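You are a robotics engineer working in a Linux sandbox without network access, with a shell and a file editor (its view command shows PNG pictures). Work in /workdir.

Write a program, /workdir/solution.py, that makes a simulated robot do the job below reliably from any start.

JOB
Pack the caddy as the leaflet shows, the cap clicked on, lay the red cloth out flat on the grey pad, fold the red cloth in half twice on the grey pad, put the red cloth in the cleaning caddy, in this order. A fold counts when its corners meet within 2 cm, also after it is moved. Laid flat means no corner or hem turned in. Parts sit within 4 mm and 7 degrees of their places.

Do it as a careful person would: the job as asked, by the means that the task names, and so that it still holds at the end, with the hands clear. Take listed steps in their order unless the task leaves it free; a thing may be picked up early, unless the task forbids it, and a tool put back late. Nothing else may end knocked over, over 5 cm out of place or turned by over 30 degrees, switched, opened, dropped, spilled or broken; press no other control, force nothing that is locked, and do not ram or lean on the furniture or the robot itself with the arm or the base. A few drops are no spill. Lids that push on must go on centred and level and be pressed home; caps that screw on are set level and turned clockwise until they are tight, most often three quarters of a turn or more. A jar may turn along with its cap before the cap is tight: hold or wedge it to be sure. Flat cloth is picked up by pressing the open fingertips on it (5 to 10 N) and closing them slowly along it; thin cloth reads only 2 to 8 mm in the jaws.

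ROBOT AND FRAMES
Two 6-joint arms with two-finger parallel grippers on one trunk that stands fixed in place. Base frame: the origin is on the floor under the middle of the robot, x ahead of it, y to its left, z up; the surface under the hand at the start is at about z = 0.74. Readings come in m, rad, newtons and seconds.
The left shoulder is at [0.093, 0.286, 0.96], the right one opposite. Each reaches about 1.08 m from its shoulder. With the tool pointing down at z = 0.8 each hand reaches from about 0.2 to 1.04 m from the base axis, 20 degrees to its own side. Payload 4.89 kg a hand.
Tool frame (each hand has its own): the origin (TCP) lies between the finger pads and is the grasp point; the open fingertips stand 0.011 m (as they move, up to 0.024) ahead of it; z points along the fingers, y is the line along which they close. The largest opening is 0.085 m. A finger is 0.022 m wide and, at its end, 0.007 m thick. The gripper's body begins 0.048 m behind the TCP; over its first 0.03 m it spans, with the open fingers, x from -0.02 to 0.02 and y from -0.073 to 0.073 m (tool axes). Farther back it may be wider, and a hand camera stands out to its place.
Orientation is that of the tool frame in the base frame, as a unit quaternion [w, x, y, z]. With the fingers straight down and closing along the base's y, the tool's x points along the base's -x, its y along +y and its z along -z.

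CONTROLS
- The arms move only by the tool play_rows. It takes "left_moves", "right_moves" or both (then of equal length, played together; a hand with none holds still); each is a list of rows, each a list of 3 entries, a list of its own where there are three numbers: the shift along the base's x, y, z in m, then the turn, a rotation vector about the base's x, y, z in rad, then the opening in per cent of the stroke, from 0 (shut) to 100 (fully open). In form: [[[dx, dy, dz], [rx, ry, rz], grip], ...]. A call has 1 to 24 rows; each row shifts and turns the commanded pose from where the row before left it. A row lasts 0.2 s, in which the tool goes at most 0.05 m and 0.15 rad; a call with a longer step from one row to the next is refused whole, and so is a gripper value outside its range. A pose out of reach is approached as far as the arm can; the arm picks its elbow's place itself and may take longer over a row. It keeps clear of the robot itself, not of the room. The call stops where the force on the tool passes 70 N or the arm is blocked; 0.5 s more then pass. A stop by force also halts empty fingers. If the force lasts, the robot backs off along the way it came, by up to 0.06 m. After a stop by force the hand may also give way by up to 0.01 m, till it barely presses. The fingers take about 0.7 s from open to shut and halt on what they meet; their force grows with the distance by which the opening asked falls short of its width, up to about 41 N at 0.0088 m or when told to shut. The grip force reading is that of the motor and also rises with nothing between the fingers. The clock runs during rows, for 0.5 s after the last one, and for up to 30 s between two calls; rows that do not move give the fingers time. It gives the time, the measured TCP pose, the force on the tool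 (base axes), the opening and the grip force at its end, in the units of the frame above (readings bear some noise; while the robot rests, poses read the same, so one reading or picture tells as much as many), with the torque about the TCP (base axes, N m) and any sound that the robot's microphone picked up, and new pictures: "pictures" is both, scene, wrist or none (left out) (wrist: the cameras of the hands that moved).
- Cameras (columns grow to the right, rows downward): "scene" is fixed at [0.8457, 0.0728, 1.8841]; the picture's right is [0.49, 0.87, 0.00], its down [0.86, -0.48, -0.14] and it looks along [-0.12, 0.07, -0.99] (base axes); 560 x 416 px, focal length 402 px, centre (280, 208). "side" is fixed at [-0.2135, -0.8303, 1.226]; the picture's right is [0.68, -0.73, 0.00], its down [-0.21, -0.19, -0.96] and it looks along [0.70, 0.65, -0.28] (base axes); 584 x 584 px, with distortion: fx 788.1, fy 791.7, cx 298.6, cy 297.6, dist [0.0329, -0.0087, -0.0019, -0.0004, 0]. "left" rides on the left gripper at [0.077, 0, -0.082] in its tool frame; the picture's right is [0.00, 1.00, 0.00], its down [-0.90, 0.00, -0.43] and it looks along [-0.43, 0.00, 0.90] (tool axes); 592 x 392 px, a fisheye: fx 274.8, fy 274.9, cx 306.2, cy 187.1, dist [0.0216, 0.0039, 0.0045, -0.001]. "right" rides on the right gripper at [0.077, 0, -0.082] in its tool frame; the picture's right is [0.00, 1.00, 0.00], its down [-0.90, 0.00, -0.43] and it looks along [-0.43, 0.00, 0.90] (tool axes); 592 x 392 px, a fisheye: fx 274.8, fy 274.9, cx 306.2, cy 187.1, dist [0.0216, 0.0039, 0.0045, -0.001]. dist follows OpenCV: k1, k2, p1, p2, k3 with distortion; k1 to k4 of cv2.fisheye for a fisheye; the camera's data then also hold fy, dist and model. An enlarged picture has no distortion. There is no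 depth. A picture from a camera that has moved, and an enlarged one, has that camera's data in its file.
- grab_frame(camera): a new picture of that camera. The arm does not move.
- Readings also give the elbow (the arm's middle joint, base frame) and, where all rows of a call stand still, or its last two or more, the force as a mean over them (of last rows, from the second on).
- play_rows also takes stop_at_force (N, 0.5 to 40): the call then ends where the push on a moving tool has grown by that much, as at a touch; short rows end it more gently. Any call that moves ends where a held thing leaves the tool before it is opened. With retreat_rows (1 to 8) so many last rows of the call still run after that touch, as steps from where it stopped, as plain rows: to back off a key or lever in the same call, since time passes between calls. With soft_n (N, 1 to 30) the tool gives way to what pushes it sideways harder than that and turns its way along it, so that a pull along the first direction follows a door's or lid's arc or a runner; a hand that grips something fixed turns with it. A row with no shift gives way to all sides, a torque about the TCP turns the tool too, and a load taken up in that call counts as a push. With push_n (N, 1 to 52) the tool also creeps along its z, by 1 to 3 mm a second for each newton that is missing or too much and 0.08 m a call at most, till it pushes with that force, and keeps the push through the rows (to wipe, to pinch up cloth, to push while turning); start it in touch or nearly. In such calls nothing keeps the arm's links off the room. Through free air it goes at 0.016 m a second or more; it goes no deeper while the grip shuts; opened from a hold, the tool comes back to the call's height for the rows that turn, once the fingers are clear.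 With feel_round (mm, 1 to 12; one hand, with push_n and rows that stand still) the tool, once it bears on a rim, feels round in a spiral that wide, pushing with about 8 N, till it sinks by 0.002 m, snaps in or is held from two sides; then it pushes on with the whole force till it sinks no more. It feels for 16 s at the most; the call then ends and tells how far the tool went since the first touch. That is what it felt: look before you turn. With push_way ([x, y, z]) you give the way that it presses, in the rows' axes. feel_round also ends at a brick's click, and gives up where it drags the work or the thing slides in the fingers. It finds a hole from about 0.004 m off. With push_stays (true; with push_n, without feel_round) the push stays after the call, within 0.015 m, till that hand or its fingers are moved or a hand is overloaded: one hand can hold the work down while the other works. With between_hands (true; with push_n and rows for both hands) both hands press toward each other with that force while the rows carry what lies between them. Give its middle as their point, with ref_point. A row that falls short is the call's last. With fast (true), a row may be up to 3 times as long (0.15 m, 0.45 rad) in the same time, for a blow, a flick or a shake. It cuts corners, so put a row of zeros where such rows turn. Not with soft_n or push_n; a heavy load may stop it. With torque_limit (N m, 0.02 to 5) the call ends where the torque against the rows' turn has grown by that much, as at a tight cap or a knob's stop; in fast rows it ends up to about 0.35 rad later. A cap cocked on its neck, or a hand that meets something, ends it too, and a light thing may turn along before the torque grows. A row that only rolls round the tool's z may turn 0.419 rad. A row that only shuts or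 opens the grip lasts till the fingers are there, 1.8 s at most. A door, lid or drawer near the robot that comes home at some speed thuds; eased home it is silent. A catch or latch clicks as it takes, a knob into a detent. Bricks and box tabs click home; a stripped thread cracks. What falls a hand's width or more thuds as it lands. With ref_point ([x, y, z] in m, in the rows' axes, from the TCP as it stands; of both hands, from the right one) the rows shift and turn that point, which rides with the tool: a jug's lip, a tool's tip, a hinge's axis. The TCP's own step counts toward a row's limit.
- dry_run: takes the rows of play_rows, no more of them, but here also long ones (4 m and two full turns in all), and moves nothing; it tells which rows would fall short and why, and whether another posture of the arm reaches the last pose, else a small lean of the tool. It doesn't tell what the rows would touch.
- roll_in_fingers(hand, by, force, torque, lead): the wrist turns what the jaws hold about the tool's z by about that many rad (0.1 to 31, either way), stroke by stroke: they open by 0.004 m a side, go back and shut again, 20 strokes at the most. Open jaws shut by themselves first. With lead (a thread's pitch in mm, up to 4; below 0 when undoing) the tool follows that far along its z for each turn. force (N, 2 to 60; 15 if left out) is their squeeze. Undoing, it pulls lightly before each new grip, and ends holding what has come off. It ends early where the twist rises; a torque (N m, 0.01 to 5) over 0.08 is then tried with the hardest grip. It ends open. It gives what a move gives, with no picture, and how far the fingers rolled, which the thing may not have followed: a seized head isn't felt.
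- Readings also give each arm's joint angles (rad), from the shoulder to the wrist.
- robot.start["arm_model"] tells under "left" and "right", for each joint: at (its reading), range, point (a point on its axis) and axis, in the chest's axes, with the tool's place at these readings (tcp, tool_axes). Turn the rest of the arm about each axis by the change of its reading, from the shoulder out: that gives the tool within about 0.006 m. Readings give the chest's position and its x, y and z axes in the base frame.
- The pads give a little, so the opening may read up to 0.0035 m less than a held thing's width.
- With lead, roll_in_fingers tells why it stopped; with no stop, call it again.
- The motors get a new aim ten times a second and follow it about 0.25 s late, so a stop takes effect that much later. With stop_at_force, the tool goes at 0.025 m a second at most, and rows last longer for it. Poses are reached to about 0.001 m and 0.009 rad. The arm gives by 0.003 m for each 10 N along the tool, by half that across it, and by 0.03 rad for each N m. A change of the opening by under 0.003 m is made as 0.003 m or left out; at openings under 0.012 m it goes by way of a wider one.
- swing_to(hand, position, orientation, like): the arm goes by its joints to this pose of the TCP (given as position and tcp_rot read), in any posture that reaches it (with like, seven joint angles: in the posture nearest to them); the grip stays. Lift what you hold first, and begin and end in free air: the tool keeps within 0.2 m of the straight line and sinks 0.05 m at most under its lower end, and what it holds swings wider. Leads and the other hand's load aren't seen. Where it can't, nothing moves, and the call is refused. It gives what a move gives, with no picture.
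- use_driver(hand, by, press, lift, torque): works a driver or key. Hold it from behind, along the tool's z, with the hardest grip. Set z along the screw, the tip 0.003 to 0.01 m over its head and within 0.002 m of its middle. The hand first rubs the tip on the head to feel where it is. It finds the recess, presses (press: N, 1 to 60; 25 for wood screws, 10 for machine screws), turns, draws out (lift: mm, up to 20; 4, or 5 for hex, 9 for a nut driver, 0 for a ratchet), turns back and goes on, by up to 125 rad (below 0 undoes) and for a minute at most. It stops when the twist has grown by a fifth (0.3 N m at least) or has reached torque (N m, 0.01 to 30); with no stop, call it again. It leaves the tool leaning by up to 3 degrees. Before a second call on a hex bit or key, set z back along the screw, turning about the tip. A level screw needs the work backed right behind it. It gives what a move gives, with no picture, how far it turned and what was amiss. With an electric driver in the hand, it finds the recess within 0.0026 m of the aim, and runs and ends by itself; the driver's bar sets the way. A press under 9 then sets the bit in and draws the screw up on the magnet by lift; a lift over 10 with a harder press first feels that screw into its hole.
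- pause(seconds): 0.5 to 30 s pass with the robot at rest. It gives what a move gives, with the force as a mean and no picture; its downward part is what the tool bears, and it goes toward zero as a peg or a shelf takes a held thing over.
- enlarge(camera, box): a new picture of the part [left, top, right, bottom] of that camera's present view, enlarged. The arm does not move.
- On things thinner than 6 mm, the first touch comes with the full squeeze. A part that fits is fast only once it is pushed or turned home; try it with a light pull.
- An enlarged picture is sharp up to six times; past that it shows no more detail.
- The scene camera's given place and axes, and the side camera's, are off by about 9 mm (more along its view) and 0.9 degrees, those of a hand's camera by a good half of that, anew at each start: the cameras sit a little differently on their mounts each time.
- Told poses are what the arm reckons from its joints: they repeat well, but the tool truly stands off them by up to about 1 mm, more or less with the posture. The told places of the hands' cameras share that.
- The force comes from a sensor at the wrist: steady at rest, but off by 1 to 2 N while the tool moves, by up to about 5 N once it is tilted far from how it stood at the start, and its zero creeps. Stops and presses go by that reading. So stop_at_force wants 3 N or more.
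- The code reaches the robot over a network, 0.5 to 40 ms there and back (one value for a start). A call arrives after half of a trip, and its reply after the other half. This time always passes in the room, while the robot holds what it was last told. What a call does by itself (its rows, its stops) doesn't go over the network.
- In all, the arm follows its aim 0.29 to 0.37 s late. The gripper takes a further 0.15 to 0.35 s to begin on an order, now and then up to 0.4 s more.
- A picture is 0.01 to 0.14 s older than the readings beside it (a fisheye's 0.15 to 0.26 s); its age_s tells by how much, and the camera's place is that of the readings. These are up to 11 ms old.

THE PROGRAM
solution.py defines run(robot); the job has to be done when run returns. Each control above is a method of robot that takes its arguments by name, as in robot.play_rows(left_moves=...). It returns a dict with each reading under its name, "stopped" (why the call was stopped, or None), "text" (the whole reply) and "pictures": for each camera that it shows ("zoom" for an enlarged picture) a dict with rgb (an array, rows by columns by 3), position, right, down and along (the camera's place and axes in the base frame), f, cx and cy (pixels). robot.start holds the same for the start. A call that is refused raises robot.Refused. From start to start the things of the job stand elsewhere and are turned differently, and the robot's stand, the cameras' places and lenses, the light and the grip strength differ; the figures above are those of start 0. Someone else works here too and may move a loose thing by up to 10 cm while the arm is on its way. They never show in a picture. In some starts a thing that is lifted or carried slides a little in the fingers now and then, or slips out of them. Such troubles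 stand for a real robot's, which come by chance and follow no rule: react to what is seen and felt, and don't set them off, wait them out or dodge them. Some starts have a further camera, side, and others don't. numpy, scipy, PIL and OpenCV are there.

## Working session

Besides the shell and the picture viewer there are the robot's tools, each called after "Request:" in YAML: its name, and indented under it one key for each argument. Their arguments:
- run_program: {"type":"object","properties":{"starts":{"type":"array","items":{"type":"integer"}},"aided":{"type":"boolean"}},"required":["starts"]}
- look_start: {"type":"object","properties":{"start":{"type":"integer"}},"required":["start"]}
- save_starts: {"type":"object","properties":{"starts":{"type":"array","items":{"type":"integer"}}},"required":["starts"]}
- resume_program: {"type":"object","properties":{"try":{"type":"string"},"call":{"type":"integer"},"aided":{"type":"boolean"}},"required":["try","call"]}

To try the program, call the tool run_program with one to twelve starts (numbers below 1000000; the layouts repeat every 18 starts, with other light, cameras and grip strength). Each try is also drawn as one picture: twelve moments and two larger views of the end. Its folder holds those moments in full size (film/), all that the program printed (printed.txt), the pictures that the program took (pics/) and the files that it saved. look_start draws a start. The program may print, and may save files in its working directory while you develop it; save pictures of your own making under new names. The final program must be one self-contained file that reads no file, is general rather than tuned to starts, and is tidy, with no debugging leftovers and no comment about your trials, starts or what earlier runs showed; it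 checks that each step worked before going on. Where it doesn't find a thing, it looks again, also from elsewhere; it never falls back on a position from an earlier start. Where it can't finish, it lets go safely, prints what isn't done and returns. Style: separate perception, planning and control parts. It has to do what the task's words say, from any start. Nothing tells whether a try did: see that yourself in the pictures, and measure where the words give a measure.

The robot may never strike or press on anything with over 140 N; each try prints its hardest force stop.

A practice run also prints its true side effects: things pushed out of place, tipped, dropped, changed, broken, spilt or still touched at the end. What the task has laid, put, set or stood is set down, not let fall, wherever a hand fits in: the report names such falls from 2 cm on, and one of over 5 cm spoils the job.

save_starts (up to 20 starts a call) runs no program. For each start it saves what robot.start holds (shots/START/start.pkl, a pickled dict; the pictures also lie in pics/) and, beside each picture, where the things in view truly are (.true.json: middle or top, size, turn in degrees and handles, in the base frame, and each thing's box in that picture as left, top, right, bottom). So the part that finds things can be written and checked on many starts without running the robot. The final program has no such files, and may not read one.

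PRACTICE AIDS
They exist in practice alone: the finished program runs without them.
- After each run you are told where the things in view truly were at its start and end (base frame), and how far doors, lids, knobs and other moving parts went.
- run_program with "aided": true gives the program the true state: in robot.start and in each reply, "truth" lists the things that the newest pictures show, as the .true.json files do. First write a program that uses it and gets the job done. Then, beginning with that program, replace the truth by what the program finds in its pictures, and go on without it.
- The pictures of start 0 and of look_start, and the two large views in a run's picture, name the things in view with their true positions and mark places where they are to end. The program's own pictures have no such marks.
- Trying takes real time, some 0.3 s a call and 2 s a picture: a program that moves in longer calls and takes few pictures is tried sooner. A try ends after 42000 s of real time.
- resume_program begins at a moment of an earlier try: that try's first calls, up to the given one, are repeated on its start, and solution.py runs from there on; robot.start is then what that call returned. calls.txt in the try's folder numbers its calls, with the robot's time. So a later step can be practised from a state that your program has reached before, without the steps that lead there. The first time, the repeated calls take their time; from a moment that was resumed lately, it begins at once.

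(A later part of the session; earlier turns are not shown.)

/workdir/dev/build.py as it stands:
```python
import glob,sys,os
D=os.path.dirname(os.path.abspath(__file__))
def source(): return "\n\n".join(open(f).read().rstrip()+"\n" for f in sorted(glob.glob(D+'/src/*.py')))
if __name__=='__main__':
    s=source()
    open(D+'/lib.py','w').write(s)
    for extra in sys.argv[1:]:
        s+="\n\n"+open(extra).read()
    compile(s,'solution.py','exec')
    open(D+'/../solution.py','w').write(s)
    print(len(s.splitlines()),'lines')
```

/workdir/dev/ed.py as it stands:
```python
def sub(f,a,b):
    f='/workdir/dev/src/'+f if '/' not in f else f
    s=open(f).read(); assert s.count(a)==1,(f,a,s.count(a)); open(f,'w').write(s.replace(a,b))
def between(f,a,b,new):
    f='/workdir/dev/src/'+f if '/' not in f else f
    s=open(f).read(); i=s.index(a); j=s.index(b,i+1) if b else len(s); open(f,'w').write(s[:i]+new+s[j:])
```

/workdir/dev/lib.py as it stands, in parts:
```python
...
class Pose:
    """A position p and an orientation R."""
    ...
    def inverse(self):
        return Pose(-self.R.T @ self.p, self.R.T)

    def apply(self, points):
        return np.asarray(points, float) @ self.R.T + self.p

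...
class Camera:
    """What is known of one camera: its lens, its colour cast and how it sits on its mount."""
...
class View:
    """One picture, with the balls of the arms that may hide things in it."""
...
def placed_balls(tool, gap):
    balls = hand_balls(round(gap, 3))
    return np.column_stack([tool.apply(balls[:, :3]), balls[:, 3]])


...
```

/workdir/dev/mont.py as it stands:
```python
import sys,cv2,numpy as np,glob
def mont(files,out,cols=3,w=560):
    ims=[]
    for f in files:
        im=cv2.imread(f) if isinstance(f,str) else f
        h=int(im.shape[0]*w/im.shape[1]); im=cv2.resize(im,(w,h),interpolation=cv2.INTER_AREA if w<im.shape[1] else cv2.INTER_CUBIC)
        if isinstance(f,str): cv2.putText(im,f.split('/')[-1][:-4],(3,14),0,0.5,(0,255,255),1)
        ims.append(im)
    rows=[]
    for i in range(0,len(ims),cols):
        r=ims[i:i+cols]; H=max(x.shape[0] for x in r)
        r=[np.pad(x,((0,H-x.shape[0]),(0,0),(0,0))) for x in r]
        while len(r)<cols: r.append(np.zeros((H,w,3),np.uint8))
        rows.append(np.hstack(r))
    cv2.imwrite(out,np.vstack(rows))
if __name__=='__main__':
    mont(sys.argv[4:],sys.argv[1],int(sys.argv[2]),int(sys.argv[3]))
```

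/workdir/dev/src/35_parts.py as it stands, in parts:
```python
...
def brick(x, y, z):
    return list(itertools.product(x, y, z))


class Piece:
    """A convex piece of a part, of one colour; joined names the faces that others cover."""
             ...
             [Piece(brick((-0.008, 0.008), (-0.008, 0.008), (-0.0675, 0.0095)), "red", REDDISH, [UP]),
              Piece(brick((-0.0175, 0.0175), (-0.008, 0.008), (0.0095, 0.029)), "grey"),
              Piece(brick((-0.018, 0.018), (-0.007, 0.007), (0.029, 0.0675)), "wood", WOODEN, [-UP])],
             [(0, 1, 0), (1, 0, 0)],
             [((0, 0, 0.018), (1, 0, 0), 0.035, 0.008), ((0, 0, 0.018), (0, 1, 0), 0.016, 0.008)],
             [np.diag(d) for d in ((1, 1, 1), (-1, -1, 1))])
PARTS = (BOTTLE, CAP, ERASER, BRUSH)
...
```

```bash
cd /workdir/dev/src; cat 70_ctl.py 72_survey.py 75_pack.py
```

```text
# ======================================================================================
# Control: the robot's motions and senses
# ======================================================================================

ROW_SHIFT, ROW_TURN, ROWS_PER_CALL = 0.046, 0.144, 24
PARKING = {"left": Pose([0.45, 0.5, 1.05], tool_axes()), "right": Pose([0.45, -0.5, 1.05], tool_axes())}


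def other_hand(hand):
    return HANDS[hand == HANDS[0]]


class Rig:
    """Keeps the newest readings, turns poses into rows and takes the pictures."""

    def __init__(self, robot, room):
        self.robot, self.room = robot, room
        self.reading = robot.start
        chest = np.array(robot.start["chest position"])
        self.arms = {h: ArmModel(robot.start["arm_model"][h], chest) for h in HANDS}
        self.cameras = {name: Camera(name, robot.start["pictures"][name],
                                     self.pose(name) if name in HANDS else None)
                        for name in HANDS + ("scene",)}
        self.asked = {h: self.gap(h) for h in HANDS}
        self.loads = dict.fromkeys(HANDS)
        self.still = True

    def pose(self, hand):
        w, x, y, z = self.reading[hand + "_tcp_rot"]
        return Pose(self.reading[hand + "_position"], Rotation.from_quat([x, y, z, w]).as_matrix())

    def gap(self, hand):
        return self.reading[hand + "_finger_gap"]

    def force(self, hand):
        return np.array(self.reading[hand + "_wrist_force"])

    def squeeze(self, hand):
        return self.reading[hand + "_grip_force"]

    def heard(self, *sounds):
        return any(line.startswith("heard") and sound in line
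                   for line in self.reading["text"].splitlines() for sound in sounds)

    def balls(self, hand):
        return self.arms[hand].balls(self.pose(hand), self.gap(hand))

    def play(self, paths, gaps=None, **options):
        """Plays one row for each pose of the hands' paths; tells whether a touch ended it."""
        count = len(next(iter(paths.values())))
        gaps = {h: np.broadcast_to((gaps or {}).get(h, self.asked[h]), count) for h in paths}
        last = {h: self.pose(h) for h in paths}
        for hand, path in paths.items():
            if not all(self.arms[hand].reaches(pose, 0.001) for pose in path):
                raise Trouble("the %s hand cannot reach along its path" % hand)
        for first in range(0, count, ROWS_PER_CALL):
            moves = {}
            for hand, path in paths.items():
                rows = []
                for i in range(first, min(first + ROWS_PER_CALL, count)):
                    self.asked[hand] = float(np.clip(gaps[hand][i], 0.0, STROKE))
                    rows.append([(path[i].p - last[hand].p).tolist(),
                                 turn_between(last[hand].R, path[i].R).tolist(),
                                 100.0 * self.asked[hand] / STROKE])
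                    last[hand] = path[i]
                moves[hand + "_moves"] = rows
            self.reading, self.still = self.robot.play_rows(**moves, **options), False
            played(self, paths, count, options)  #D
            reason = self.reading["stopped"]
            if reason and ("as much as was asked" in reason
                           or "feel_round" in options and "left the tool" not in reason):
                return True
            if reason:
                raise Stopped(reason)
        return False

    def move(self, goals, gaps=None, step=ROW_SHIFT, **options):
        """Moves the hands together along straight lines through their lists of poses."""
        goals = {h: [self.pose(h)] + (g if isinstance(g, list) else [g]) for h, g in goals.items()}
        paths = {h: [] for h in goals}
        for leg in range(1, len(next(iter(goals.values())))):
            count = 1
            for poses in goals.values():
                a, b = poses[leg - 1], poses[leg]
                count = max(count, math.ceil(np.linalg.norm(b.p - a.p) / step),
                            math.ceil(np.linalg.norm(turn_between(a.R, b.R)) / ROW_TURN))
            for hand, poses in goals.items():
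                paths[hand] += [poses[leg - 1].toward(poses[leg], (i + 1) / count)
                                for i in range(count)]
        return self.play(paths, gaps, **options)

    def grip(self, gaps, rows=1, **options):
        """Takes the fingers to these openings, in so many rows."""
        return self.play({h: [self.pose(h)] * rows for h in gaps},
                         {h: np.linspace(self.asked[h], g, rows + 1)[1:] for h, g in gaps.items()},
                         **options)

    def travel(self, hand, goal, gap=None):
        """Takes the hand, with what it holds, round the obstacles to the goal."""
        widest = max(self.gap(hand), gap or 0.0)
        route = plan_route(self.arms[hand], self.pose(hand), goal, widest, self.room,
                           self.balls(other_hand(hand)), self.loads[hand])
        self.move({hand: route}, None if gap is None else {hand: gap})

    def park(self, *hands):
        """Takes the hands out of each other's way and out of the scene camera's view."""
        for hand in sorted(hands or HANDS, key=lambda h: self.pose(h).p[0]):
            if np.linalg.norm(self.pose(hand).p - PARKING[hand].p) > 0.01:
                self.travel(hand, PARKING[hand])

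    def rest(self, seconds=0.5):
        self.reading, self.still = self.robot.pause(seconds=seconds), True

    def view(self, camera, take, key):
        if not self.still:
            self.rest()
        balls = [self.balls(hand) for hand in HANDS if hand != camera]
        if camera in HANDS:
            tool, own = self.pose(camera), placed_balls(self.pose(camera), self.gap(camera))
            balls.append(own[tool.inverse().apply(own[:, :3])[:, 2] > -0.06])
        blockers = np.vstack(balls) + [0.0, 0.0, 0.0, 0.002]
        reply = take()
        pictured(self, camera, reply)  #D
        return View(self.cameras[camera], reply["pictures"][key], blockers)

    def look(self, camera):
        return self.view(camera, lambda: self.robot.grab_frame(camera=camera), camera)

    def zoom(self, camera, point, size):
        """An enlarged view that is about this high (m) at the point."""
        own = self.cameras[camera]
        eye = (self.pose(camera) @ own.mount if camera in HANDS else own.mount) @ own.correction
        shape = np.array([1.0, 1.0]) if camera in HANDS else own.lens.size / own.lens.size[1]
        half = min(own.lens.f[0] * math.atan(size / 2 / np.linalg.norm(point - eye.p)), 190.0) * shape
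        middle = np.clip(own.lens.pixels(eye.inverse().apply(point)), half, own.lens.size - half)
        box = [int(v) for v in np.concatenate([middle - half, middle + half])]
        return self.view(camera, lambda: self.robot.enlarge(camera=camera, box=box), "zoom")
# ======================================================================================
# Control: looking
# ======================================================================================

FAIR_FIT, GOOD_FIT = 0.55, 0.68


class Survey:
    """Takes pictures, and keeps the room up to date with what they show."""

    def __init__(self, rig, room):
        self.rig, self.room = rig, room
        self.views = {part: [] for part in PARTS}

    def begin(self):
        """Finds the pad, and from its outline how each camera sits on its mount."""
        rig, room = self.rig, self.room
        rig.move(PARKING)
        for _ in range(3):
            scene = rig.look("scene")
            room.pad = Pad.spot(scene)
            if room.pad:
                break
        else:
            raise Trouble("the grey pad is not to be seen")
        seen, room.leaflet = room.pad, spot_leaflet(scene, room.pad)
        for _ in range(2):
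            views = self.pad_views("left", 1.0) + self.pad_views("right", -1.0)
            guess = next(filter(None, map(Pad.spot, views)), room.pad)
            room.pad, shares = calibrate(guess, views, 0.05)
            log("calibrated", room.pad.p, np.round(shares, 2))  #D
            if np.median(shares) > 0.6:
                break
        rig.park()
        aim_camera(scene, seen.p, room.pad.p)
        calibrate(room.pad, [rig.zoom("scene", room.pad.p, 0.56)], 1e-5)
        room.outline = spot_table(scene, room.table)

    def pad_views(self, hand, side):
        rig, views = self.rig, []
        rig.park(other_hand(hand))
        for yaws, leans in (((0.0,), (0.45,)), ((-1.5 * side, -1.2 * side), (-0.2, 0.0, 0.2)),
                            ((0.0,), (-0.1, 0.1)), ((1.5 * side, 1.2 * side), (-0.2, 0.0, 0.2)),
                            ((2.6 * side, 2.2 * side), (-0.5, -0.7))):
            pose = plan_look(rig.arms[hand], rig.cameras[hand].mount, self.room.pad.p, 0.38,
                             self.room, yaws, leans)
            if pose:
                rig.travel(hand, pose)
                views.append(rig.look(hand))
        return views

    def screened(self, view, without=None):
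        return view.behind(self.room.boxes(without, cloth=False))

    def overview(self):
        """Finds the caddy, the leaflet, the loose parts and the cloth with the scene camera."""
        rig, room = self.rig, self.room
        rig.park()
        scene = rig.look("scene")
        room.leaflet = spot_leaflet(scene, room.pad)
        rough = Caddy.spot(scene, room.table) or room.caddy
        if rough is None:
            raise Trouble("the caddy is not to be seen")
        room.caddy = rough
        zooms = [rig.zoom("scene", rough.raised(Caddy.HEIGHT).p, 0.42)]
        room.caddy = Caddy.refine(rough, [zooms[0].behind(room.part_boxes())], 0.01)[0]
        earlier, room.loose = room.loose, {}
        for part in (BOTTLE, ERASER, BRUSH, CAP):
            if part in room.packed:
                continue
            hints = [scene.on_level(middle, room.table + 0.02)
                     for middle in colour_blobs(self.screened(scene), part.key, room.outline)[:3]]
            for hint in ([earlier[part].p] if part in earlier else []) + hints:
                view = next((z for z in zooms if z.frames(hint, 75)), None)
                if view is None:
                    view = rig.zoom("scene", hint, 0.42)
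                    zooms.append(view)
                if self.spot(part, view, FAIR_FIT):
                    break
        room.heap = spot_heap(scene.behind(room.part_boxes()), room.table, room.outline)
        told(self)  #D

    def spot(self, part, view, least):
        view = self.screened(view, part)
        pose, score = spot_part(part, view, self.room.outline, self.room.level_at)
        log("  spot", part.name, view.camera.name, round(score, 2), pose and pose.p)  #D
        if score > least:
            self.room.loose[part], self.views[part] = pose, [view]
        return score > least

    def find(self, part):
        """Looks for a part with the scene camera, then with the hands' cameras all over the table."""
        rig, room = self.rig, self.room
        self.overview()
        for y, x in itertools.product((0.3, 0.0, -0.3, 0.55, -0.55), (-0.08, 0.16)):
            if part in room.loose:
                return
            hand, point = HANDS[y < 0], room.pad.apply([x, y, 0.0])
            pose = plan_look(rig.arms[hand], rig.cameras[hand].mount, point, 0.4, room)
            if pose:
                rig.park(other_hand(hand))
                rig.travel(hand, pose)
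                self.spot(part, rig.zoom(hand, point, 0.42), GOOD_FIT)
        if part not in room.loose:
            raise Trouble("the %s is not to be seen" % part.name)

    def close_up(self, hand, part, pose):
        return self.screened(self.rig.zoom(hand, pose.p, 1.1 * part.size.max() + 0.05), part)

    def check_loose(self, hand, part):
        """Takes a close look at a loose part, and finds it anew if it has been moved."""
        room = self.room
        view = self.close_up(hand, part, room.loose[part])
        pose, score = refine_part(part, room.loose[part], [view])
        log("  check", part.name, round(score, 2), off(self.rig, part, pose))  #D
        if score > GOOD_FIT:
            unmoved = np.linalg.norm(pose.p - room.loose[part].p) < 0.004
            self.views[part] = self.views[part][-2:] + [view] if unmoved else [view]
            room.loose[part] = refine_part(part, pose, self.views[part], reaches=(0.004, 0.003))[0]
            log("  joint", len(self.views[part]), off(self.rig, part, room.loose[part]))  #D
        elif not self.spot(part, self.rig.zoom(hand, pose.p, 0.4), FAIR_FIT):
            del room.loose[part]
            raise Trouble("the %s is not where it was seen" % part.name)
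        return room.loose[part]

    def check_held(self, hand):
        """Measures how the held part sits between the fingers."""
        rig = self.rig
        (part, held), tool = rig.loads[hand], rig.pose(hand)
        view = self.close_up(hand, part, tool @ held)
        log("  held", part.name, NPIC[0], "prior", off(rig, part, tool @ held))  #D
        keep("held%03d" % NPIC[0], dict(part=part.name, hand=hand, tool=(tool.p, tool.R), held=(held.p, held.R), gap=rig.gap(hand), truth=truth(part.name), pic=LASTPIC[0]))  #D

    def check_caddy(self, hand, point):
        """Takes a close look at the caddy round a point; returns how far that point has moved."""
        rig, room = self.rig, self.room
        part, held = rig.loads[hand] or (None, None)
        screens = room.part_boxes(part) + (part.boxes(rig.pose(hand) @ held) if part else [])
        before = room.caddy
        pose, share = Caddy.refine(before, [rig.zoom(hand, point, 0.3).behind(screens)])
        log("  caddy", round(share, 2), caddy_off(rig, pose))  #D
        if share < FAIR_FIT:
            wide = rig.look(hand).behind(screens)
            guesses = [before, Caddy.spot(rig.look("scene"), room.table), Caddy.spot(wide, room.table)]
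            pose, share = max((Caddy.refine(guess, [wide], 0.02) for guess in guesses if guess),
                              key=lambda fit: fit[1])
            log("  caddy anew", round(share, 2), caddy_off(rig, pose))  #D
            if share < 0.4:
                raise Trouble("the caddy is not where it was seen")
        room.caddy = pose
        return np.linalg.norm((pose @ before.inverse()).apply(point) - point)

    def seated(self, hand, part):
        """Whether the part is seen to sit in its place; if it sits there badly, it counts as loose."""
        self.check_caddy(hand, self.room.seat(part).p)
        seat = self.room.seat(part)
        pose, score = refine_part(part, seat, [self.close_up(hand, part, seat)],
                                  (0.002, 0.002, 0.004, 0.03, 0.03, 0.05), reaches=(0.008, 0.004, 0.002))
        shift, tilt = part.offset(pose, seat)
        log("  seated", part.name, round(score, 2), (pose.p - seat.p) * 1000, round(tilt, 3), off(self.rig, part, pose))  #D
        good = shift < 0.0045 and tilt < 0.11
        if score > FAIR_FIT and not good:
            self.room.loose[part], self.views[part] = pose, []
        return score > FAIR_FIT and good
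# ======================================================================================
# Control: packing the caddy
# ======================================================================================

CAP_DEPTH = 0.026


class Packer:
    """Takes each part to its seat."""

    def __init__(self, rig, room, survey):
        self.rig, self.room, self.survey = rig, room, survey

    def pack(self, part):
        planner = PartPlanner(part, self.rig.arms, self.room)
        problem = "it does not get there"
        for _ in range(10):
            try:
                if part not in self.room.loose:
                    self.survey.find(part)
                transfer = planner.first_transfer(self.room.loose[part])
                log(part.name, transfer.hand, transfer.source.p, transfer.target.p, round(transfer.cost, 1), transfer.grasp.width, transfer.grasp.depth)  #D
                if self.pick(part, transfer) and self.deliver(part, transfer):
                    return
            except Trouble as trouble:
                problem = trouble
                log("TROUBLE", trouble)  #D
                self.recover(part, planner)
        raise Trouble("the %s is not packed: %s" % (part.name, problem))

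    def pick(self, part, transfer):
        """Takes the part up, unless it turns out to be elsewhere."""
        rig, hand, grasp, source = self.rig, transfer.hand, transfer.grasp, transfer.source
        rig.park(other_hand(hand))
        for high in (True, False):
            ready = backed_off(source @ grasp.tool, STAND_OFF)
            if high:
                lowest = placed_balls(ready, STROKE)[:, 2].min()
                ready = rig.arms[hand].drawn_in(ready.raised(max(self.room.table + 0.16 - lowest, 0.03)))
            rig.travel(hand, ready, grasp.opening)
            source = part.nearest_twin(self.survey.check_loose(hand, part), source)
            shift, twist = part.offset(source, transfer.source)
            if shift > 0.012 or twist > 0.2:
                return False
        tool = source @ grasp.tool
        rig.move({hand: backed_off(tool, STAND_OFF - 0.01)})
        if rig.move({hand: tool}, step=0.005, stop_at_force=8.0):
            raise Trouble("the fingers met something on their way to the %s" % part.name)
        del self.room.loose[part]
        rig.grip({hand: grasp.closing})
        held = rig.pose(hand).inverse() @ source
        rig.loads[hand] = (part, grasp.tool.inverse().shifted((held.p - grasp.tool.inverse().p) * [1, 0, 1]))
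        self.check_grip(hand, grasp)
        self.survey.check_held(hand)
        in_seat = np.linalg.norm(source.p - self.room.seat(part).p) < 0.03
        rig.move({hand: rig.pose(hand).raised(0.05 if in_seat else 0.025)}, step=0.015)
        self.check_grip(hand, grasp)
        return True

    def holding(self, hand):
        return self.rig.squeeze(hand) > 3.0 and self.rig.gap(hand) > self.rig.asked[hand] + 0.0008

    def check_grip(self, hand, grasp):
        if not self.holding(hand) or self.rig.gap(hand) > grasp.width + 0.003:
            part, self.rig.loads[hand] = self.rig.loads[hand][0], None
            raise Trouble("the fingers do not hold the %s" % part.name)

    def carrying(self, hand, pose):
        """The tool's pose that puts the held part at this pose."""
        return pose @ self.rig.loads[hand][1].inverse()

    def deliver(self, part, transfer):
        """Puts the held part where the transfer ends; tells whether that packed it."""
        hand, room = transfer.hand, self.room
        if np.linalg.norm(transfer.target.p - room.seat(part).p) > 0.03:
            self.set_down(hand, transfer.target, transfer.grasp.opening)
            return False
        self.insert(hand, part, transfer)
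        self.release(hand, transfer.grasp.width + 0.014)
        if part is CAP:
            self.press_cap()
            hand = "right"
        if self.survey.seated(hand, part):
            room.packed.add(part)
        return part in room.packed

    def set_down(self, hand, target, opening):
        rig = self.rig
        rig.travel(hand, self.carrying(hand, target.raised(0.03)))
        self.survey.check_held(hand)
        if not rig.move({hand: self.carrying(hand, target.raised(0.005))}, step=0.005, stop_at_force=4.0):
            rig.move({hand: self.carrying(hand, target.raised(-0.004))}, step=0.0015, stop_at_force=3.0)
        part = rig.loads[hand][0]
        self.room.loose[part], self.survey.views[part] = target, []
        self.release(hand, opening)

    def release(self, hand, opening):
        rig = self.rig
        rig.grip({hand: opening})
        rig.loads[hand] = None
        rig.move({hand: backed_off(rig.pose(hand), STAND_OFF)}, step=0.02)

    def insert(self, hand, part, transfer):
        rig, room = self.rig, self.room
        depth = CAP_DEPTH if part is CAP else Caddy.SOCKET_DEPTH

        def above_seat(height):
            return self.carrying(hand, part.nearest_twin(room.seat(part), transfer.target).raised(height))

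        def height():
            return (rig.pose(hand) @ rig.loads[hand][1]).p[2] - room.seat(part).p[2]

        for _ in range(4):
            for _ in range(3):
                rig.travel(hand, above_seat(depth + 0.018))
                self.check_grip(hand, transfer.grasp)
                self.survey.check_held(hand)
                if self.survey.check_caddy(hand, room.seat(part).raised(depth).p) < 0.01:
                    break
            rig.move({hand: above_seat(depth + 0.005)}, step=0.01)
            rig.rest()
            where(rig, hand, part, "over")  #D
            touched = rig.move({hand: above_seat(depth - 0.008)}, step=0.0015, stop_at_force=4.0)
            if touched:
                where(rig, hand, part, "rim")  #D
                rig.grip({hand: rig.asked[hand]}, rows=2, push_n=9.0, feel_round=3.0, push_way=[0, 0, -1])
                where(rig, hand, part, "felt")  #D
            if height() < depth - 0.0015:
                rig.move({hand: rig.pose(hand).raised(0.006 - height())}, step=0.004, stop_at_force=12.0)
                rig.move({hand: rig.pose(hand).raised(-0.004 - height())}, step=0.0015, stop_at_force=8.0)
                where(rig, hand, part, "down")  #D
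                if height() < (0.012 if part is CAP else 0.004):
                    return
            rig.move({hand: rig.pose(hand).raised(depth + 0.012 - height())}, step=0.01)
        raise Trouble("the %s does not go into its place" % part.name)

    def press_cap(self):
        """Presses the cap home with the shut fingertips."""
        rig, room = self.rig, self.room
        rig.park("left")
        room.loose[CAP] = room.seat(CAP).raised(0.008)
        top = room.seat(CAP).raised(0.016 + finger_reach(0.0)).p
        tool = Pose(top, tool_axes(rig.arms["right"].outward(top)))
        rig.travel("right", tool.raised(0.05), 0.0)
        self.survey.check_caddy("right", top)
        tool = Pose(room.seat(CAP).raised(0.016 + finger_reach(0.0)).p, tool.R)
        rig.move({"right": tool.raised(0.016)}, step=0.02)
        rig.move({"right": tool.raised(-0.005)}, step=0.002, stop_at_force=4.0)
        where(rig, "right", CAP, "touch")  #D
        for force in (20.0, 35.0, 50.0):
            rig.grip({"right": 0.0}, rows=6, push_n=force)
            where(rig, "right", CAP, "pressed")  #D
            if rig.heard("snap", "click"):
                break
        del room.loose[CAP]
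        rig.move({"right": tool.raised(0.06)}, {"right": 0.0}, step=0.02)
        rig.grip({"right": 0.06})

    def recover(self, part, planner):
        """Frees the hands after trouble, and forgets where the part was."""
        rig = self.rig
        for hand in HANDS:
            if rig.loads[hand] and self.holding(hand):
                self.set_aside(hand, part, planner)
            elif np.linalg.norm(rig.pose(hand).p - PARKING[hand].p) > 0.01:
                self.release(hand, min(rig.gap(hand) + 0.015, STROKE))
        self.room.loose.pop(part, None)

    def set_aside(self, hand, part, planner):
        rig = self.rig
        grasp = Grasp(rig.loads[hand][1].inverse(), rig.gap(hand) + 0.005, 0.0, 0.019)
        self.set_down(hand, planner.resting_place(hand, grasp), grasp.opening)
```

```bash
cd /workdir/dev; cat tools.py t_held.py x_cloth.py; ls ../runs | tr '\n' ' '; ls ../runs/010_start9
```

```text
import sys,pickle,json,glob; sys.path.insert(0,'/workdir/dev')
from lib import *
from mont import mont
np.set_printoptions(precision=4, suppress=True, linewidth=150)
def loadpic(p):
    p=p[:-4] if p.endswith('.png') else p
    d=json.load(open(p+'.json')); d['rgb']=cv2.imread(p+'.png')[...,::-1].copy(); return d
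def pic(r): return next(iter(r['pictures'].values()))
def DD(s): return pickle.load(open(f'/workdir/runs/008_start{s}/D.pkl','rb'))
def truth(reading, name, key='centre'):
    for t in reading.get('truth', []):
        if t['name'] == name and key in t: return t
def show(ims,cols=3,w=560,out='/workdir/v/a.png'): mont([np.ascontiguousarray(i[...,::-1]) if i.ndim==3 else cv2.cvtColor(i,cv2.COLOR_GRAY2BGR) for i in ims],out,cols,w)
class FakeRig:
    def __init__(s,start):
        s.arms={h:ArmModel(start['arm_model'][h],np.array(start['chest position'])) for h in HANDS}
        s.cams={n:Camera(n,p,s.pose(start,n) if n in HANDS else None) for n,p in start['pictures'].items()}
    def pose(s,r,h):
        w,x,y,z=r[h+'_tcp_rot']; return Pose(r[h+'_position'],Rotation.from_quat([x,y,z,w]).as_matrix())
    def view(s,cam,r,gap=0.085):
        p=pic(r) if 'pictures' in r else r
        if cam in HANDS:
            tool=told_pose(p)@s.cams[cam].mount.inverse(); b=hand_balls(gap); b=b[b[:,0]<0.05]
            return View(s.cams[cam],p,np.column_stack([tool.apply(b[:,:3]),b[:,3]+0.002]))
        return View(s.cams[cam],p)
def draw(view,pose,edges,im=None,col=(255,0,255),k=1):
    im=np.clip(view.rgb*1.3,0,255).astype(np.uint8) if im is None else im
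    if im.shape[1]==view.rgb.shape[1] and k>1: im=cv2.resize(im,None,fx=k,fy=k,interpolation=cv2.INTER_CUBIC)
    P=pose.apply(edges.points); P=P[view.shows(P)]
    for u in view.project(P): cv2.circle(im,tuple((((u+0.5)*k-0.5)*16).astype(int)),14,col,-1,cv2.LINE_AA,4)
    return im
def calib(s):
    D=DD(s); R=FakeRig(D['start'])
    views=[R.view(h,D[h+k]) for h in HANDS for k in '01234' if h+k in D]
    pad=Pad.spot(R.view('right',D['right3']))
    p,sh=calibrate(pad,views,0.05)
    sc=R.view('scene',D['scene']); aim_camera(sc,Pad.spot(sc).p,p.p)
    p,sh2=calibrate(p,[R.view('scene',D['scene_pad'])],1e-5)
    return D,R,p,sh+sh2,views,pad
from tools import *
ims=[]
for a in sys.argv[1:]:
    r,n=a.split(':'); d=pickle.load(open(f'/workdir/runs/{r}/held{int(n):03d}.pkl','rb'))
    im=d['pic']['rgb'].copy(); cv2.putText(im,a[4:],(5,25),0,0.8,(255,255,0),2); ims.append(im); print(a,d['truth'],d['gap'])
show(ims,4,400)
def pinch_pose(rig, h, p, axis, gap):
    """p on the surface; axis = closing direction angle"""
    arm = rig.arms[h]; best = None
    for lean in np.arange(0, 0.6, 0.03):
        for yaw in (axis + math.pi / 2, axis - math.pi / 2):
            for sg in (1, -1):
                R = tool_axes(yaw, sg * lean)
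                tip = R @ np.array([0.008 * sg * min(lean / 0.2, 1), 0, finger_reach(gap)])
                pose = Pose(p - tip, R)
                if arm.reaches(pose, 0.015) and arm.reaches(pose.raised(0.06), 0.008):
                    c = abs(arm.posture(pose)[1])
                    if best is None or c < best[0]: best = (c, pose)
        if best: return best[1]
def pinch(rig, jobs, gap=0.03, press=7, rows=3):
    poses = {h: pinch_pose(rig, h, np.array(p), a, gap) for h, (p, a) in jobs.items()}
    rig.move({h: [q.raised(0.06), q.raised(0.006)] for h, q in poses.items()}, {h: gap for h in poses})
    rig.grip({h: gap for h in poses}, rows=4, push_n=press)
    for h in poses: state(rig, h, 'press')
    rig.grip({h: 0.0 for h in poses}, rows=rows, push_n=press)
    rig.move({h: rig.pose(h).raised(0.03) for h in poses}, step=0.015)
    for h in poses: state(rig, h, 'pinched')
def go(rig, pts, step=0.035, yaws=None, **kw):
    return rig.move({h: [rig.arms[h].easy_pose(np.array(p), (yaws or {}).get(h)) for p in ps] for h, ps in pts.items()}, step=step, **kw)
def save_view(name, v):
    keep(name, dict(rgb=v.rgb, f=v.f[0], fy=v.f[1], cx=v.centre[0] + PIXEL_MIDDLE, cy=v.centre[1] + PIXEL_MIDDLE, position=v.told.p, right=v.told.R[:, 0], down=v.told.R[:, 1], along=v.told.R[:, 2], dist=v.dist, model='fisheye' if v.fisheye else ''))
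def scene_shot(rig, p, size=0.55, tag=''):
    v = View(rig.robot.start['pictures']['scene'])
    c = v.project(p); half = size / 2 / np.linalg.norm(np.array(p) - v.pose.p) * v.f[0]
    r = rig.robot.enlarge(camera='scene', box=[int(max(c[0] - half * 1.34, 0)), int(max(c[1] - half, 0)), int(min(c[0] + half * 1.34, 560)), int(min(c[1] + half, 416))])
    t = truth(r, 'red cloth') or truth(rig.robot.grab_frame(camera='scene'), 'red cloth')
    if t: log(tag, 'cloth', t['own_corners'], 'open', t['lies_open'], 'top', t['top_z'])
    return t
S=(('left',1),('right',-1))
def resume_rig(robot):
    rig=Rig(robot)
    for h in HANDS:
        if rig.gap(h)<0.012: rig.asked[h]=0.0
    r=robot.grab_frame(camera='scene')
    robot.start['pictures']=dict(robot.start.get('pictures',{}),scene=r['pictures']['scene'])
    robot.start['truth']=r.get('truth',[])
    return rig
def aim(rig,h,p,size):
    """zoom the hand camera on p without a first picture"""
    q=rig.pose(h); c=q.apply([0.077,0,-0.082]); Rc=q.R@np.array([[0,-0.9027,-0.4302],[1,0,0],[0,-0.4302,0.9027]])
    v=View(dict(rgb=None,f=274.8,cx=306.2,cy=187.1,model='fisheye',dist=[0.0216,0.0039,0.0045,-0.001],position=c,right=Rc[:,0],down=Rc[:,1],along=Rc[:,2]))
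    u=v.project(p); half=size/2/np.linalg.norm(np.array(p)-c)*275
    return rig.zoom(h,[max(u[0]-half,0),max(u[1]-half,0),min(u[0]+half,592),min(u[1]+half,392)])
002_start1 003_start1 004_start1 005_start0 005_start3 005_start4 005_start9 006_start0 007_start0 008_start1 008_start11 008_start18 008_start22 008_start35 008_start5 009_start0 009_start1 009_start2 009_start3 010_start0 010_start10 010_start11 010_start12 010_start13 010_start3 010_start4 010_start5 010_start6 010_start7 010_start8 010_start9 calls.txt
cp_begin.pkl
cp_bottle.pkl
cp_brush.pkl
cp_cap.pkl
cp_eraser.pkl
film
film.png
held020.pkl
held021.pkl
held024.pkl
held025.pkl
held027.pkl
held029.pkl
held031.pkl
held035.pkl
held044.pkl
held045.pkl
held055.pkl
held056.pkl
held066.pkl
held067.pkl
held076.pkl
held077.pkl
log.txt
pics
printed.txt
solution.py
```

```bash
cd /workdir/dev; python3 - <<'E'
from ed import *
sub('35_parts.py','Piece(brick((-0.0175, 0.0175), (-0.008, 0.008), (0.0095, 0.029)), "grey")','Piece(brick((-0.019, 0.019), (-0.008, 0.008), (0.0095, 0.029)), "grey")')
sub('35_parts.py','((0, 0, 0.018), (1, 0, 0), 0.035, 0.008)','((0, 0, 0.018), (1, 0, 0), 0.038, 0.008)')
E
python3 build.py
cat > t_inhand.py <<'E'
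from tools import *
import time
def load(f):
    d=pickle.load(open(f,'rb')); run=f.rsplit('/',1)[0]
    cp=pickle.load(open(run+'/cp_begin.pkl','rb'))
    tool=Pose(*d['tool']); held=Pose(*d['held']); part=next(p for p in PARTS if p.name==d['part'])
    cam=Camera(d['hand'],d['pic'],tool); p,R,g=cp['cams'][d['hand']]; cam.correction=Pose(p,R); cam.gains=g
    own=placed_balls(tool,d['gap']); own=own[tool.inverse().apply(own[:,:3])[:,2]>-0.06]+[0,0,0,0.002]
    return d,part,View(cam,d['pic'],own),tool,held
if __name__=='__main__':
  for f in sorted(glob.glob('/workdir/runs/0*/held*.pkl')):
    d,part,view,tool,held=load(f)
    t=d['truth']
    if not t: continue
    true=tool.inverse().apply(t['centre'])
    e=(true-held.p)*1000
    if np.linalg.norm(e)>4: print(f[14:],part.name,e.round(1),'down',(-tool.R[2]).round(2),t.get('tilt'),round(d['gap'],4))
E
python3 t_inhand.py
```

```text
1765 lines
010_start12/held038.pkl mister cap [-19.6  -0.5  20.4] down [-0.65 -0.    0.76] 1 0.0288
010_start12/held040.pkl mister cap [-15.4  -0.5  15.4] down [-0.65  0.    0.76] 1 0.0288
010_start12/held042.pkl mister cap [-15.9   0.1  15.8] down [-0.65  0.    0.76] 1 0.0288
010_start12/held044.pkl mister cap [-15.1   0.1  14.8] down [-0.64  0.    0.77] 0 0.0288
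010_start12/held046.pkl mister cap [-20.2   0.6  -1.8] down [-0.64  0.01  0.77] 84 0.0288
010_start12/held054.pkl mister cap [-1.6 -0.3 -8.7] down [-0.64  0.    0.77] 90 0.0288
010_start12/held055.pkl mister cap [-0.1  0.3 -8.5] down [ 0.77 -0.    0.64] 179 0.0288
010_start13/held054.pkl felt eraser [ 2.9 -0.1 -3.4] down [0.18 0.   0.98] 0 0.0163
010_start13/held068.pkl dusting brush [-2.5 -0.3  3.2] down [-0.64  0.    0.77] 90 0.0379
010_start13/held073.pkl dusting brush [-3.9 -0.1  1.4] down [0.77 0.   0.64] 2 0.0379
010_start13/held075.pkl dusting brush [-5.1  0.6  0.8] down [0.76 0.01 0.64] 1 0.0377
010_start13/held077.pkl dusting brush [-5.2 -0.2  0.3] down [-0.65 -0.    0.76] 89 0.0377
010_start13/held088.pkl dusting brush [-4.4  0.7  0.6] down [0.76 0.01 0.65] 1 0.0379
010_start13/held090.pkl dusting brush [-4.9 -0.6  0.2] down [ 0.77 -0.    0.64] 1 0.0377
010_start13/held092.pkl dusting brush [-7.5 -0.7  0. ] down [-0.64  0.    0.76] 89 0.0377
010_start3/held066.pkl dusting brush [-2.4  0.1  4.2] down [ 0.76 -0.    0.65] 2 0.038
010_start3/held068.pkl dusting brush [-3.7  0.3  4.2] down [ 0.76 -0.    0.64] 3 0.038
010_start3/held070.pkl dusting brush [-4.1 -0.   4.5] down [ 0.76 -0.01  0.65] 3 0.038
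010_start3/held072.pkl dusting brush [-4.8  0.5  2.4] down [0.76 0.   0.65] 2 0.038
010_start3/held074.pkl dusting brush [-5.3  0.7  1.7] down [-0.65  0.    0.76] 88 0.038
010_start4/held057.pkl dusting brush [-4.7 -1.3  2.6] down [-0.64  0.    0.76] 90 0.038
010_start4/held058.pkl dusting brush [-3.1 -1.7  2.5] down [ 0.76 -0.    0.64] 1 0.038
010_start4/held060.pkl dusting brush [-12.6  -0.2  -5.5] down [0.77 0.   0.64] 2 0.036
010_start4/held062.pkl dusting brush [-12.8  -0.2  -5.2] down [ 0.76 -0.    0.64] 1 0.036
010_start4/held064.pkl dusting brush [-12.9  -0.6  -5.4] down [0.77 0.   0.64] 2 0.036
010_start4/held066.pkl dusting brush [-13.7  -1.3  -6.3] down [-0.64 -0.    0.76] 89 0.036
010_start4/held072.pkl dusting brush [-4.2 -0.4  1.9] down [-0.64 -0.    0.77] 90 0.038
010_start4/held075.pkl dusting brush [-9.  -0.2 -4. ] down [ 0.76 -0.01  0.65] 1 0.036
010_start4/held077.pkl dusting brush [-9.5 -0.6 -3.5] down [0.77 0.   0.64] 0 0.036
010_start4/held079.pkl dusting brush [-10.3  -0.   -4.1] down [ 0.76 -0.    0.64] 1 0.036
010_start4/held081.pkl dusting brush [-12.5  -0.4  -5. ] down [-0.65  0.    0.76] 91 0.036
010_start4/held087.pkl dusting brush [-3.8 -0.   2.1] down [-0.64  0.    0.77] 90 0.038
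010_start4/held090.pkl dusting brush [-10.4  -0.3  -4.3] down [0.77 0.   0.64] 1 0.036
010_start4/held092.pkl dusting brush [-10.7  -0.4  -4.5] down [0.77 0.   0.64] 1 0.036
010_start4/held094.pkl dusting brush [-13.2   0.   -7. ] down [ 0.76 -0.    0.65] 1 0.036
010_start4/held096.pkl dusting brush [-14.8  -0.1  -7.2] down [-0.65  0.    0.76] 89 0.036
010_start4/held102.pkl dusting brush [-4.5 -0.3  1.8] down [-0.64  0.01  0.77] 90 0.038
010_start5/held045.pkl felt eraser [ 1.6 -0.1 -3.8] down [0.17 0.01 0.99] 0 0.0172
010_start8/held060.pkl felt eraser [1.6 0.2 8.6] down [-0.17 -0.    0.98] 177 0.0312
010_start8/held062.pkl felt eraser [ 1.1 -0.5  8. ] down [-0.17 -0.    0.99] 177 0.0312
010_start8/held064.pkl felt eraser [ 1.9 -0.1  8.7] down [-0.17  0.    0.98] 177 0.0312
010_start8/held066.pkl felt eraser [ 1.3 -0.1  8.3] down [-0.17 -0.    0.98] 176 0.0312
010_start8/held068.pkl felt eraser [ 2.  -0.2  8.5] down [-0.18 -0.    0.98] 176 0.0312
010_start8/held088.pkl dusting brush [-5.2 -0.3  0.4] down [ 0.77 -0.    0.64] 2 0.0376
010_start8/held090.pkl dusting brush [-7.3  0.3 -0.1] down [ 0.76 -0.    0.65] 4 0.0376
010_start8/held092.pkl dusting brush [-8.8 -0.  -0.9] down [0.76 0.01 0.65] 6 0.0376
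010_start8/held094.pkl dusting brush [-8.9 -0.9  0.3] down [-0.65 -0.    0.76] 84 0.0376
010_start8/held103.pkl dusting brush [-4.1 -0.   1.5] down [0.77 0.   0.64] 2 0.0376
010_start8/held105.pkl dusting brush [-5.1  0.8  0.5] down [0.76 0.   0.65] 1 0.0376
010_start8/held107.pkl dusting brush [-6.6  1.1  0.3] down [ 0.76 -0.    0.65] 3 0.0376
010_start8/held109.pkl dusting brush [-9.9 -0.1 -2.3] down [-0.65 -0.    0.76] 86 0.0359
010_start8/held118.pkl dusting brush [-4.4  0.5  1. ] down [ 0.76 -0.    0.65] 1 0.038
010_start8/held120.pkl dusting brush [-5.3 -0.3  2. ] down [ 0.76 -0.    0.65] 1 0.038
010_start8/held122.pkl dusting brush [-7.7  0.2  0.1] down [0.76 0.   0.65] 3 0.0376
010_start8/held124.pkl dusting brush [-8.9  0.3 -0.5] down [-0.64 -0.    0.77] 87 0.0376
010_start8/held133.pkl dusting brush [-5.4  0.7  2.2] down [ 0.77 -0.    0.64] 2 0.038
010_start8/held135.pkl dusting brush [-6.6  1.1  2.2] down [0.76 0.   0.65] 4 0.0376
010_start8/held137.pkl dusting brush [-8.5 -0.1  0.6] down [0.77 0.01 0.64] 5 0.0376
010_start8/held139.pkl dusting brush [-10.8  -0.4  -0.1] down [-0.64  0.01  0.77] 85 0.0359
010_start8/held146.pkl dusting brush [0.2 0.5 6.4] down [ 0.76 -0.    0.64] 0 0.038
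010_start8/held148.pkl dusting brush [-1.4  0.2  5.8] down [0.77 0.   0.64] 0 0.038
010_start8/held150.pkl dusting brush [-1.9 -0.1  5. ] down [ 0.76 -0.    0.64] 0 0.038
010_start8/held152.pkl dusting brush [-2.   0.1  4.2] down [ 0.76 -0.    0.65] 0 0.038
010_start8/held154.pkl dusting brush [-3.9 -1.1  4.4] down [-0.64 -0.    0.77] 88 0.038
010_start8/held163.pkl dusting brush [-5.3  1.2  1.1] down [ 0.77 -0.    0.64] 1 0.038
010_start8/held165.pkl dusting brush [-6.4  0.2  0.4] down [0.76 0.01 0.65] 2 0.0376
010_start8/held167.pkl dusting brush [-6.9 -0.  -0.5] down [0.76 0.   0.65] 3 0.0376
010_start8/held169.pkl dusting brush [-8.5  0.4  0.2] down [-0.64 -0.    0.77] 84 0.0376
010_start8/held180.pkl dusting brush [-6.   0.5  0.5] down [0.76 0.   0.65] 1 0.0376
010_start8/held182.pkl dusting brush [-4.7  0.   0.2] down [0.77 0.   0.64] 0 0.0376
010_start8/held184.pkl dusting brush [-6.6  0.7  1.1] down [-0.64 -0.    0.77] 87 0.0376
010_start8/held193.pkl dusting brush [-5.2  0.2  1.8] down [0.77 0.   0.64] 2 0.038
010_start8/held195.pkl dusting brush [-6.7 -0.5  1. ] down [ 0.76 -0.    0.65] 3 0.0376
010_start8/held197.pkl dusting brush [-8.6  0.2  1.2] down [0.77 0.   0.64] 5 0.0376
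010_start8/held199.pkl dusting brush [-9.5  0.3  2.1] down [-0.64  0.    0.76] 83 0.0376
010_start8/held212.pkl dusting brush [-0.7  0.6  5.7] down [0.76 0.   0.64] 1 0.038
010_start8/held214.pkl dusting brush [-2.3  0.6  4.5] down [ 0.76 -0.    0.64] 0 0.038
010_start8/held218.pkl dusting brush [-4.4  0.7  1.2] down [0.77 0.01 0.64] 0 0.038
010_start8/held220.pkl dusting brush [-5.1  0.8  6.8] down [-0.64  0.01  0.77] 87 0.038
010_start9/held025.pkl mister bottle [-14.3  -0.7  20.5] down [-0.5  -0.    0.87] 2 0.0403
010_start9/held027.pkl mister bottle [-12.6  -0.6  18.4] down [-0.49  0.    0.87] 0 0.0403
010_start9/held029.pkl mister bottle [-11.4  -0.4  16.7] down [-0.5   0.    0.87] 0 0.0403
010_start9/held031.pkl mister bottle [-11.1  -0.3  15.7] down [-0.5   0.    0.86] 1 0.0403
010_start9/held035.pkl mister bottle [-9.6 -1.2 14.7] down [-0.5  -0.01  0.86] 0 0.0403
```

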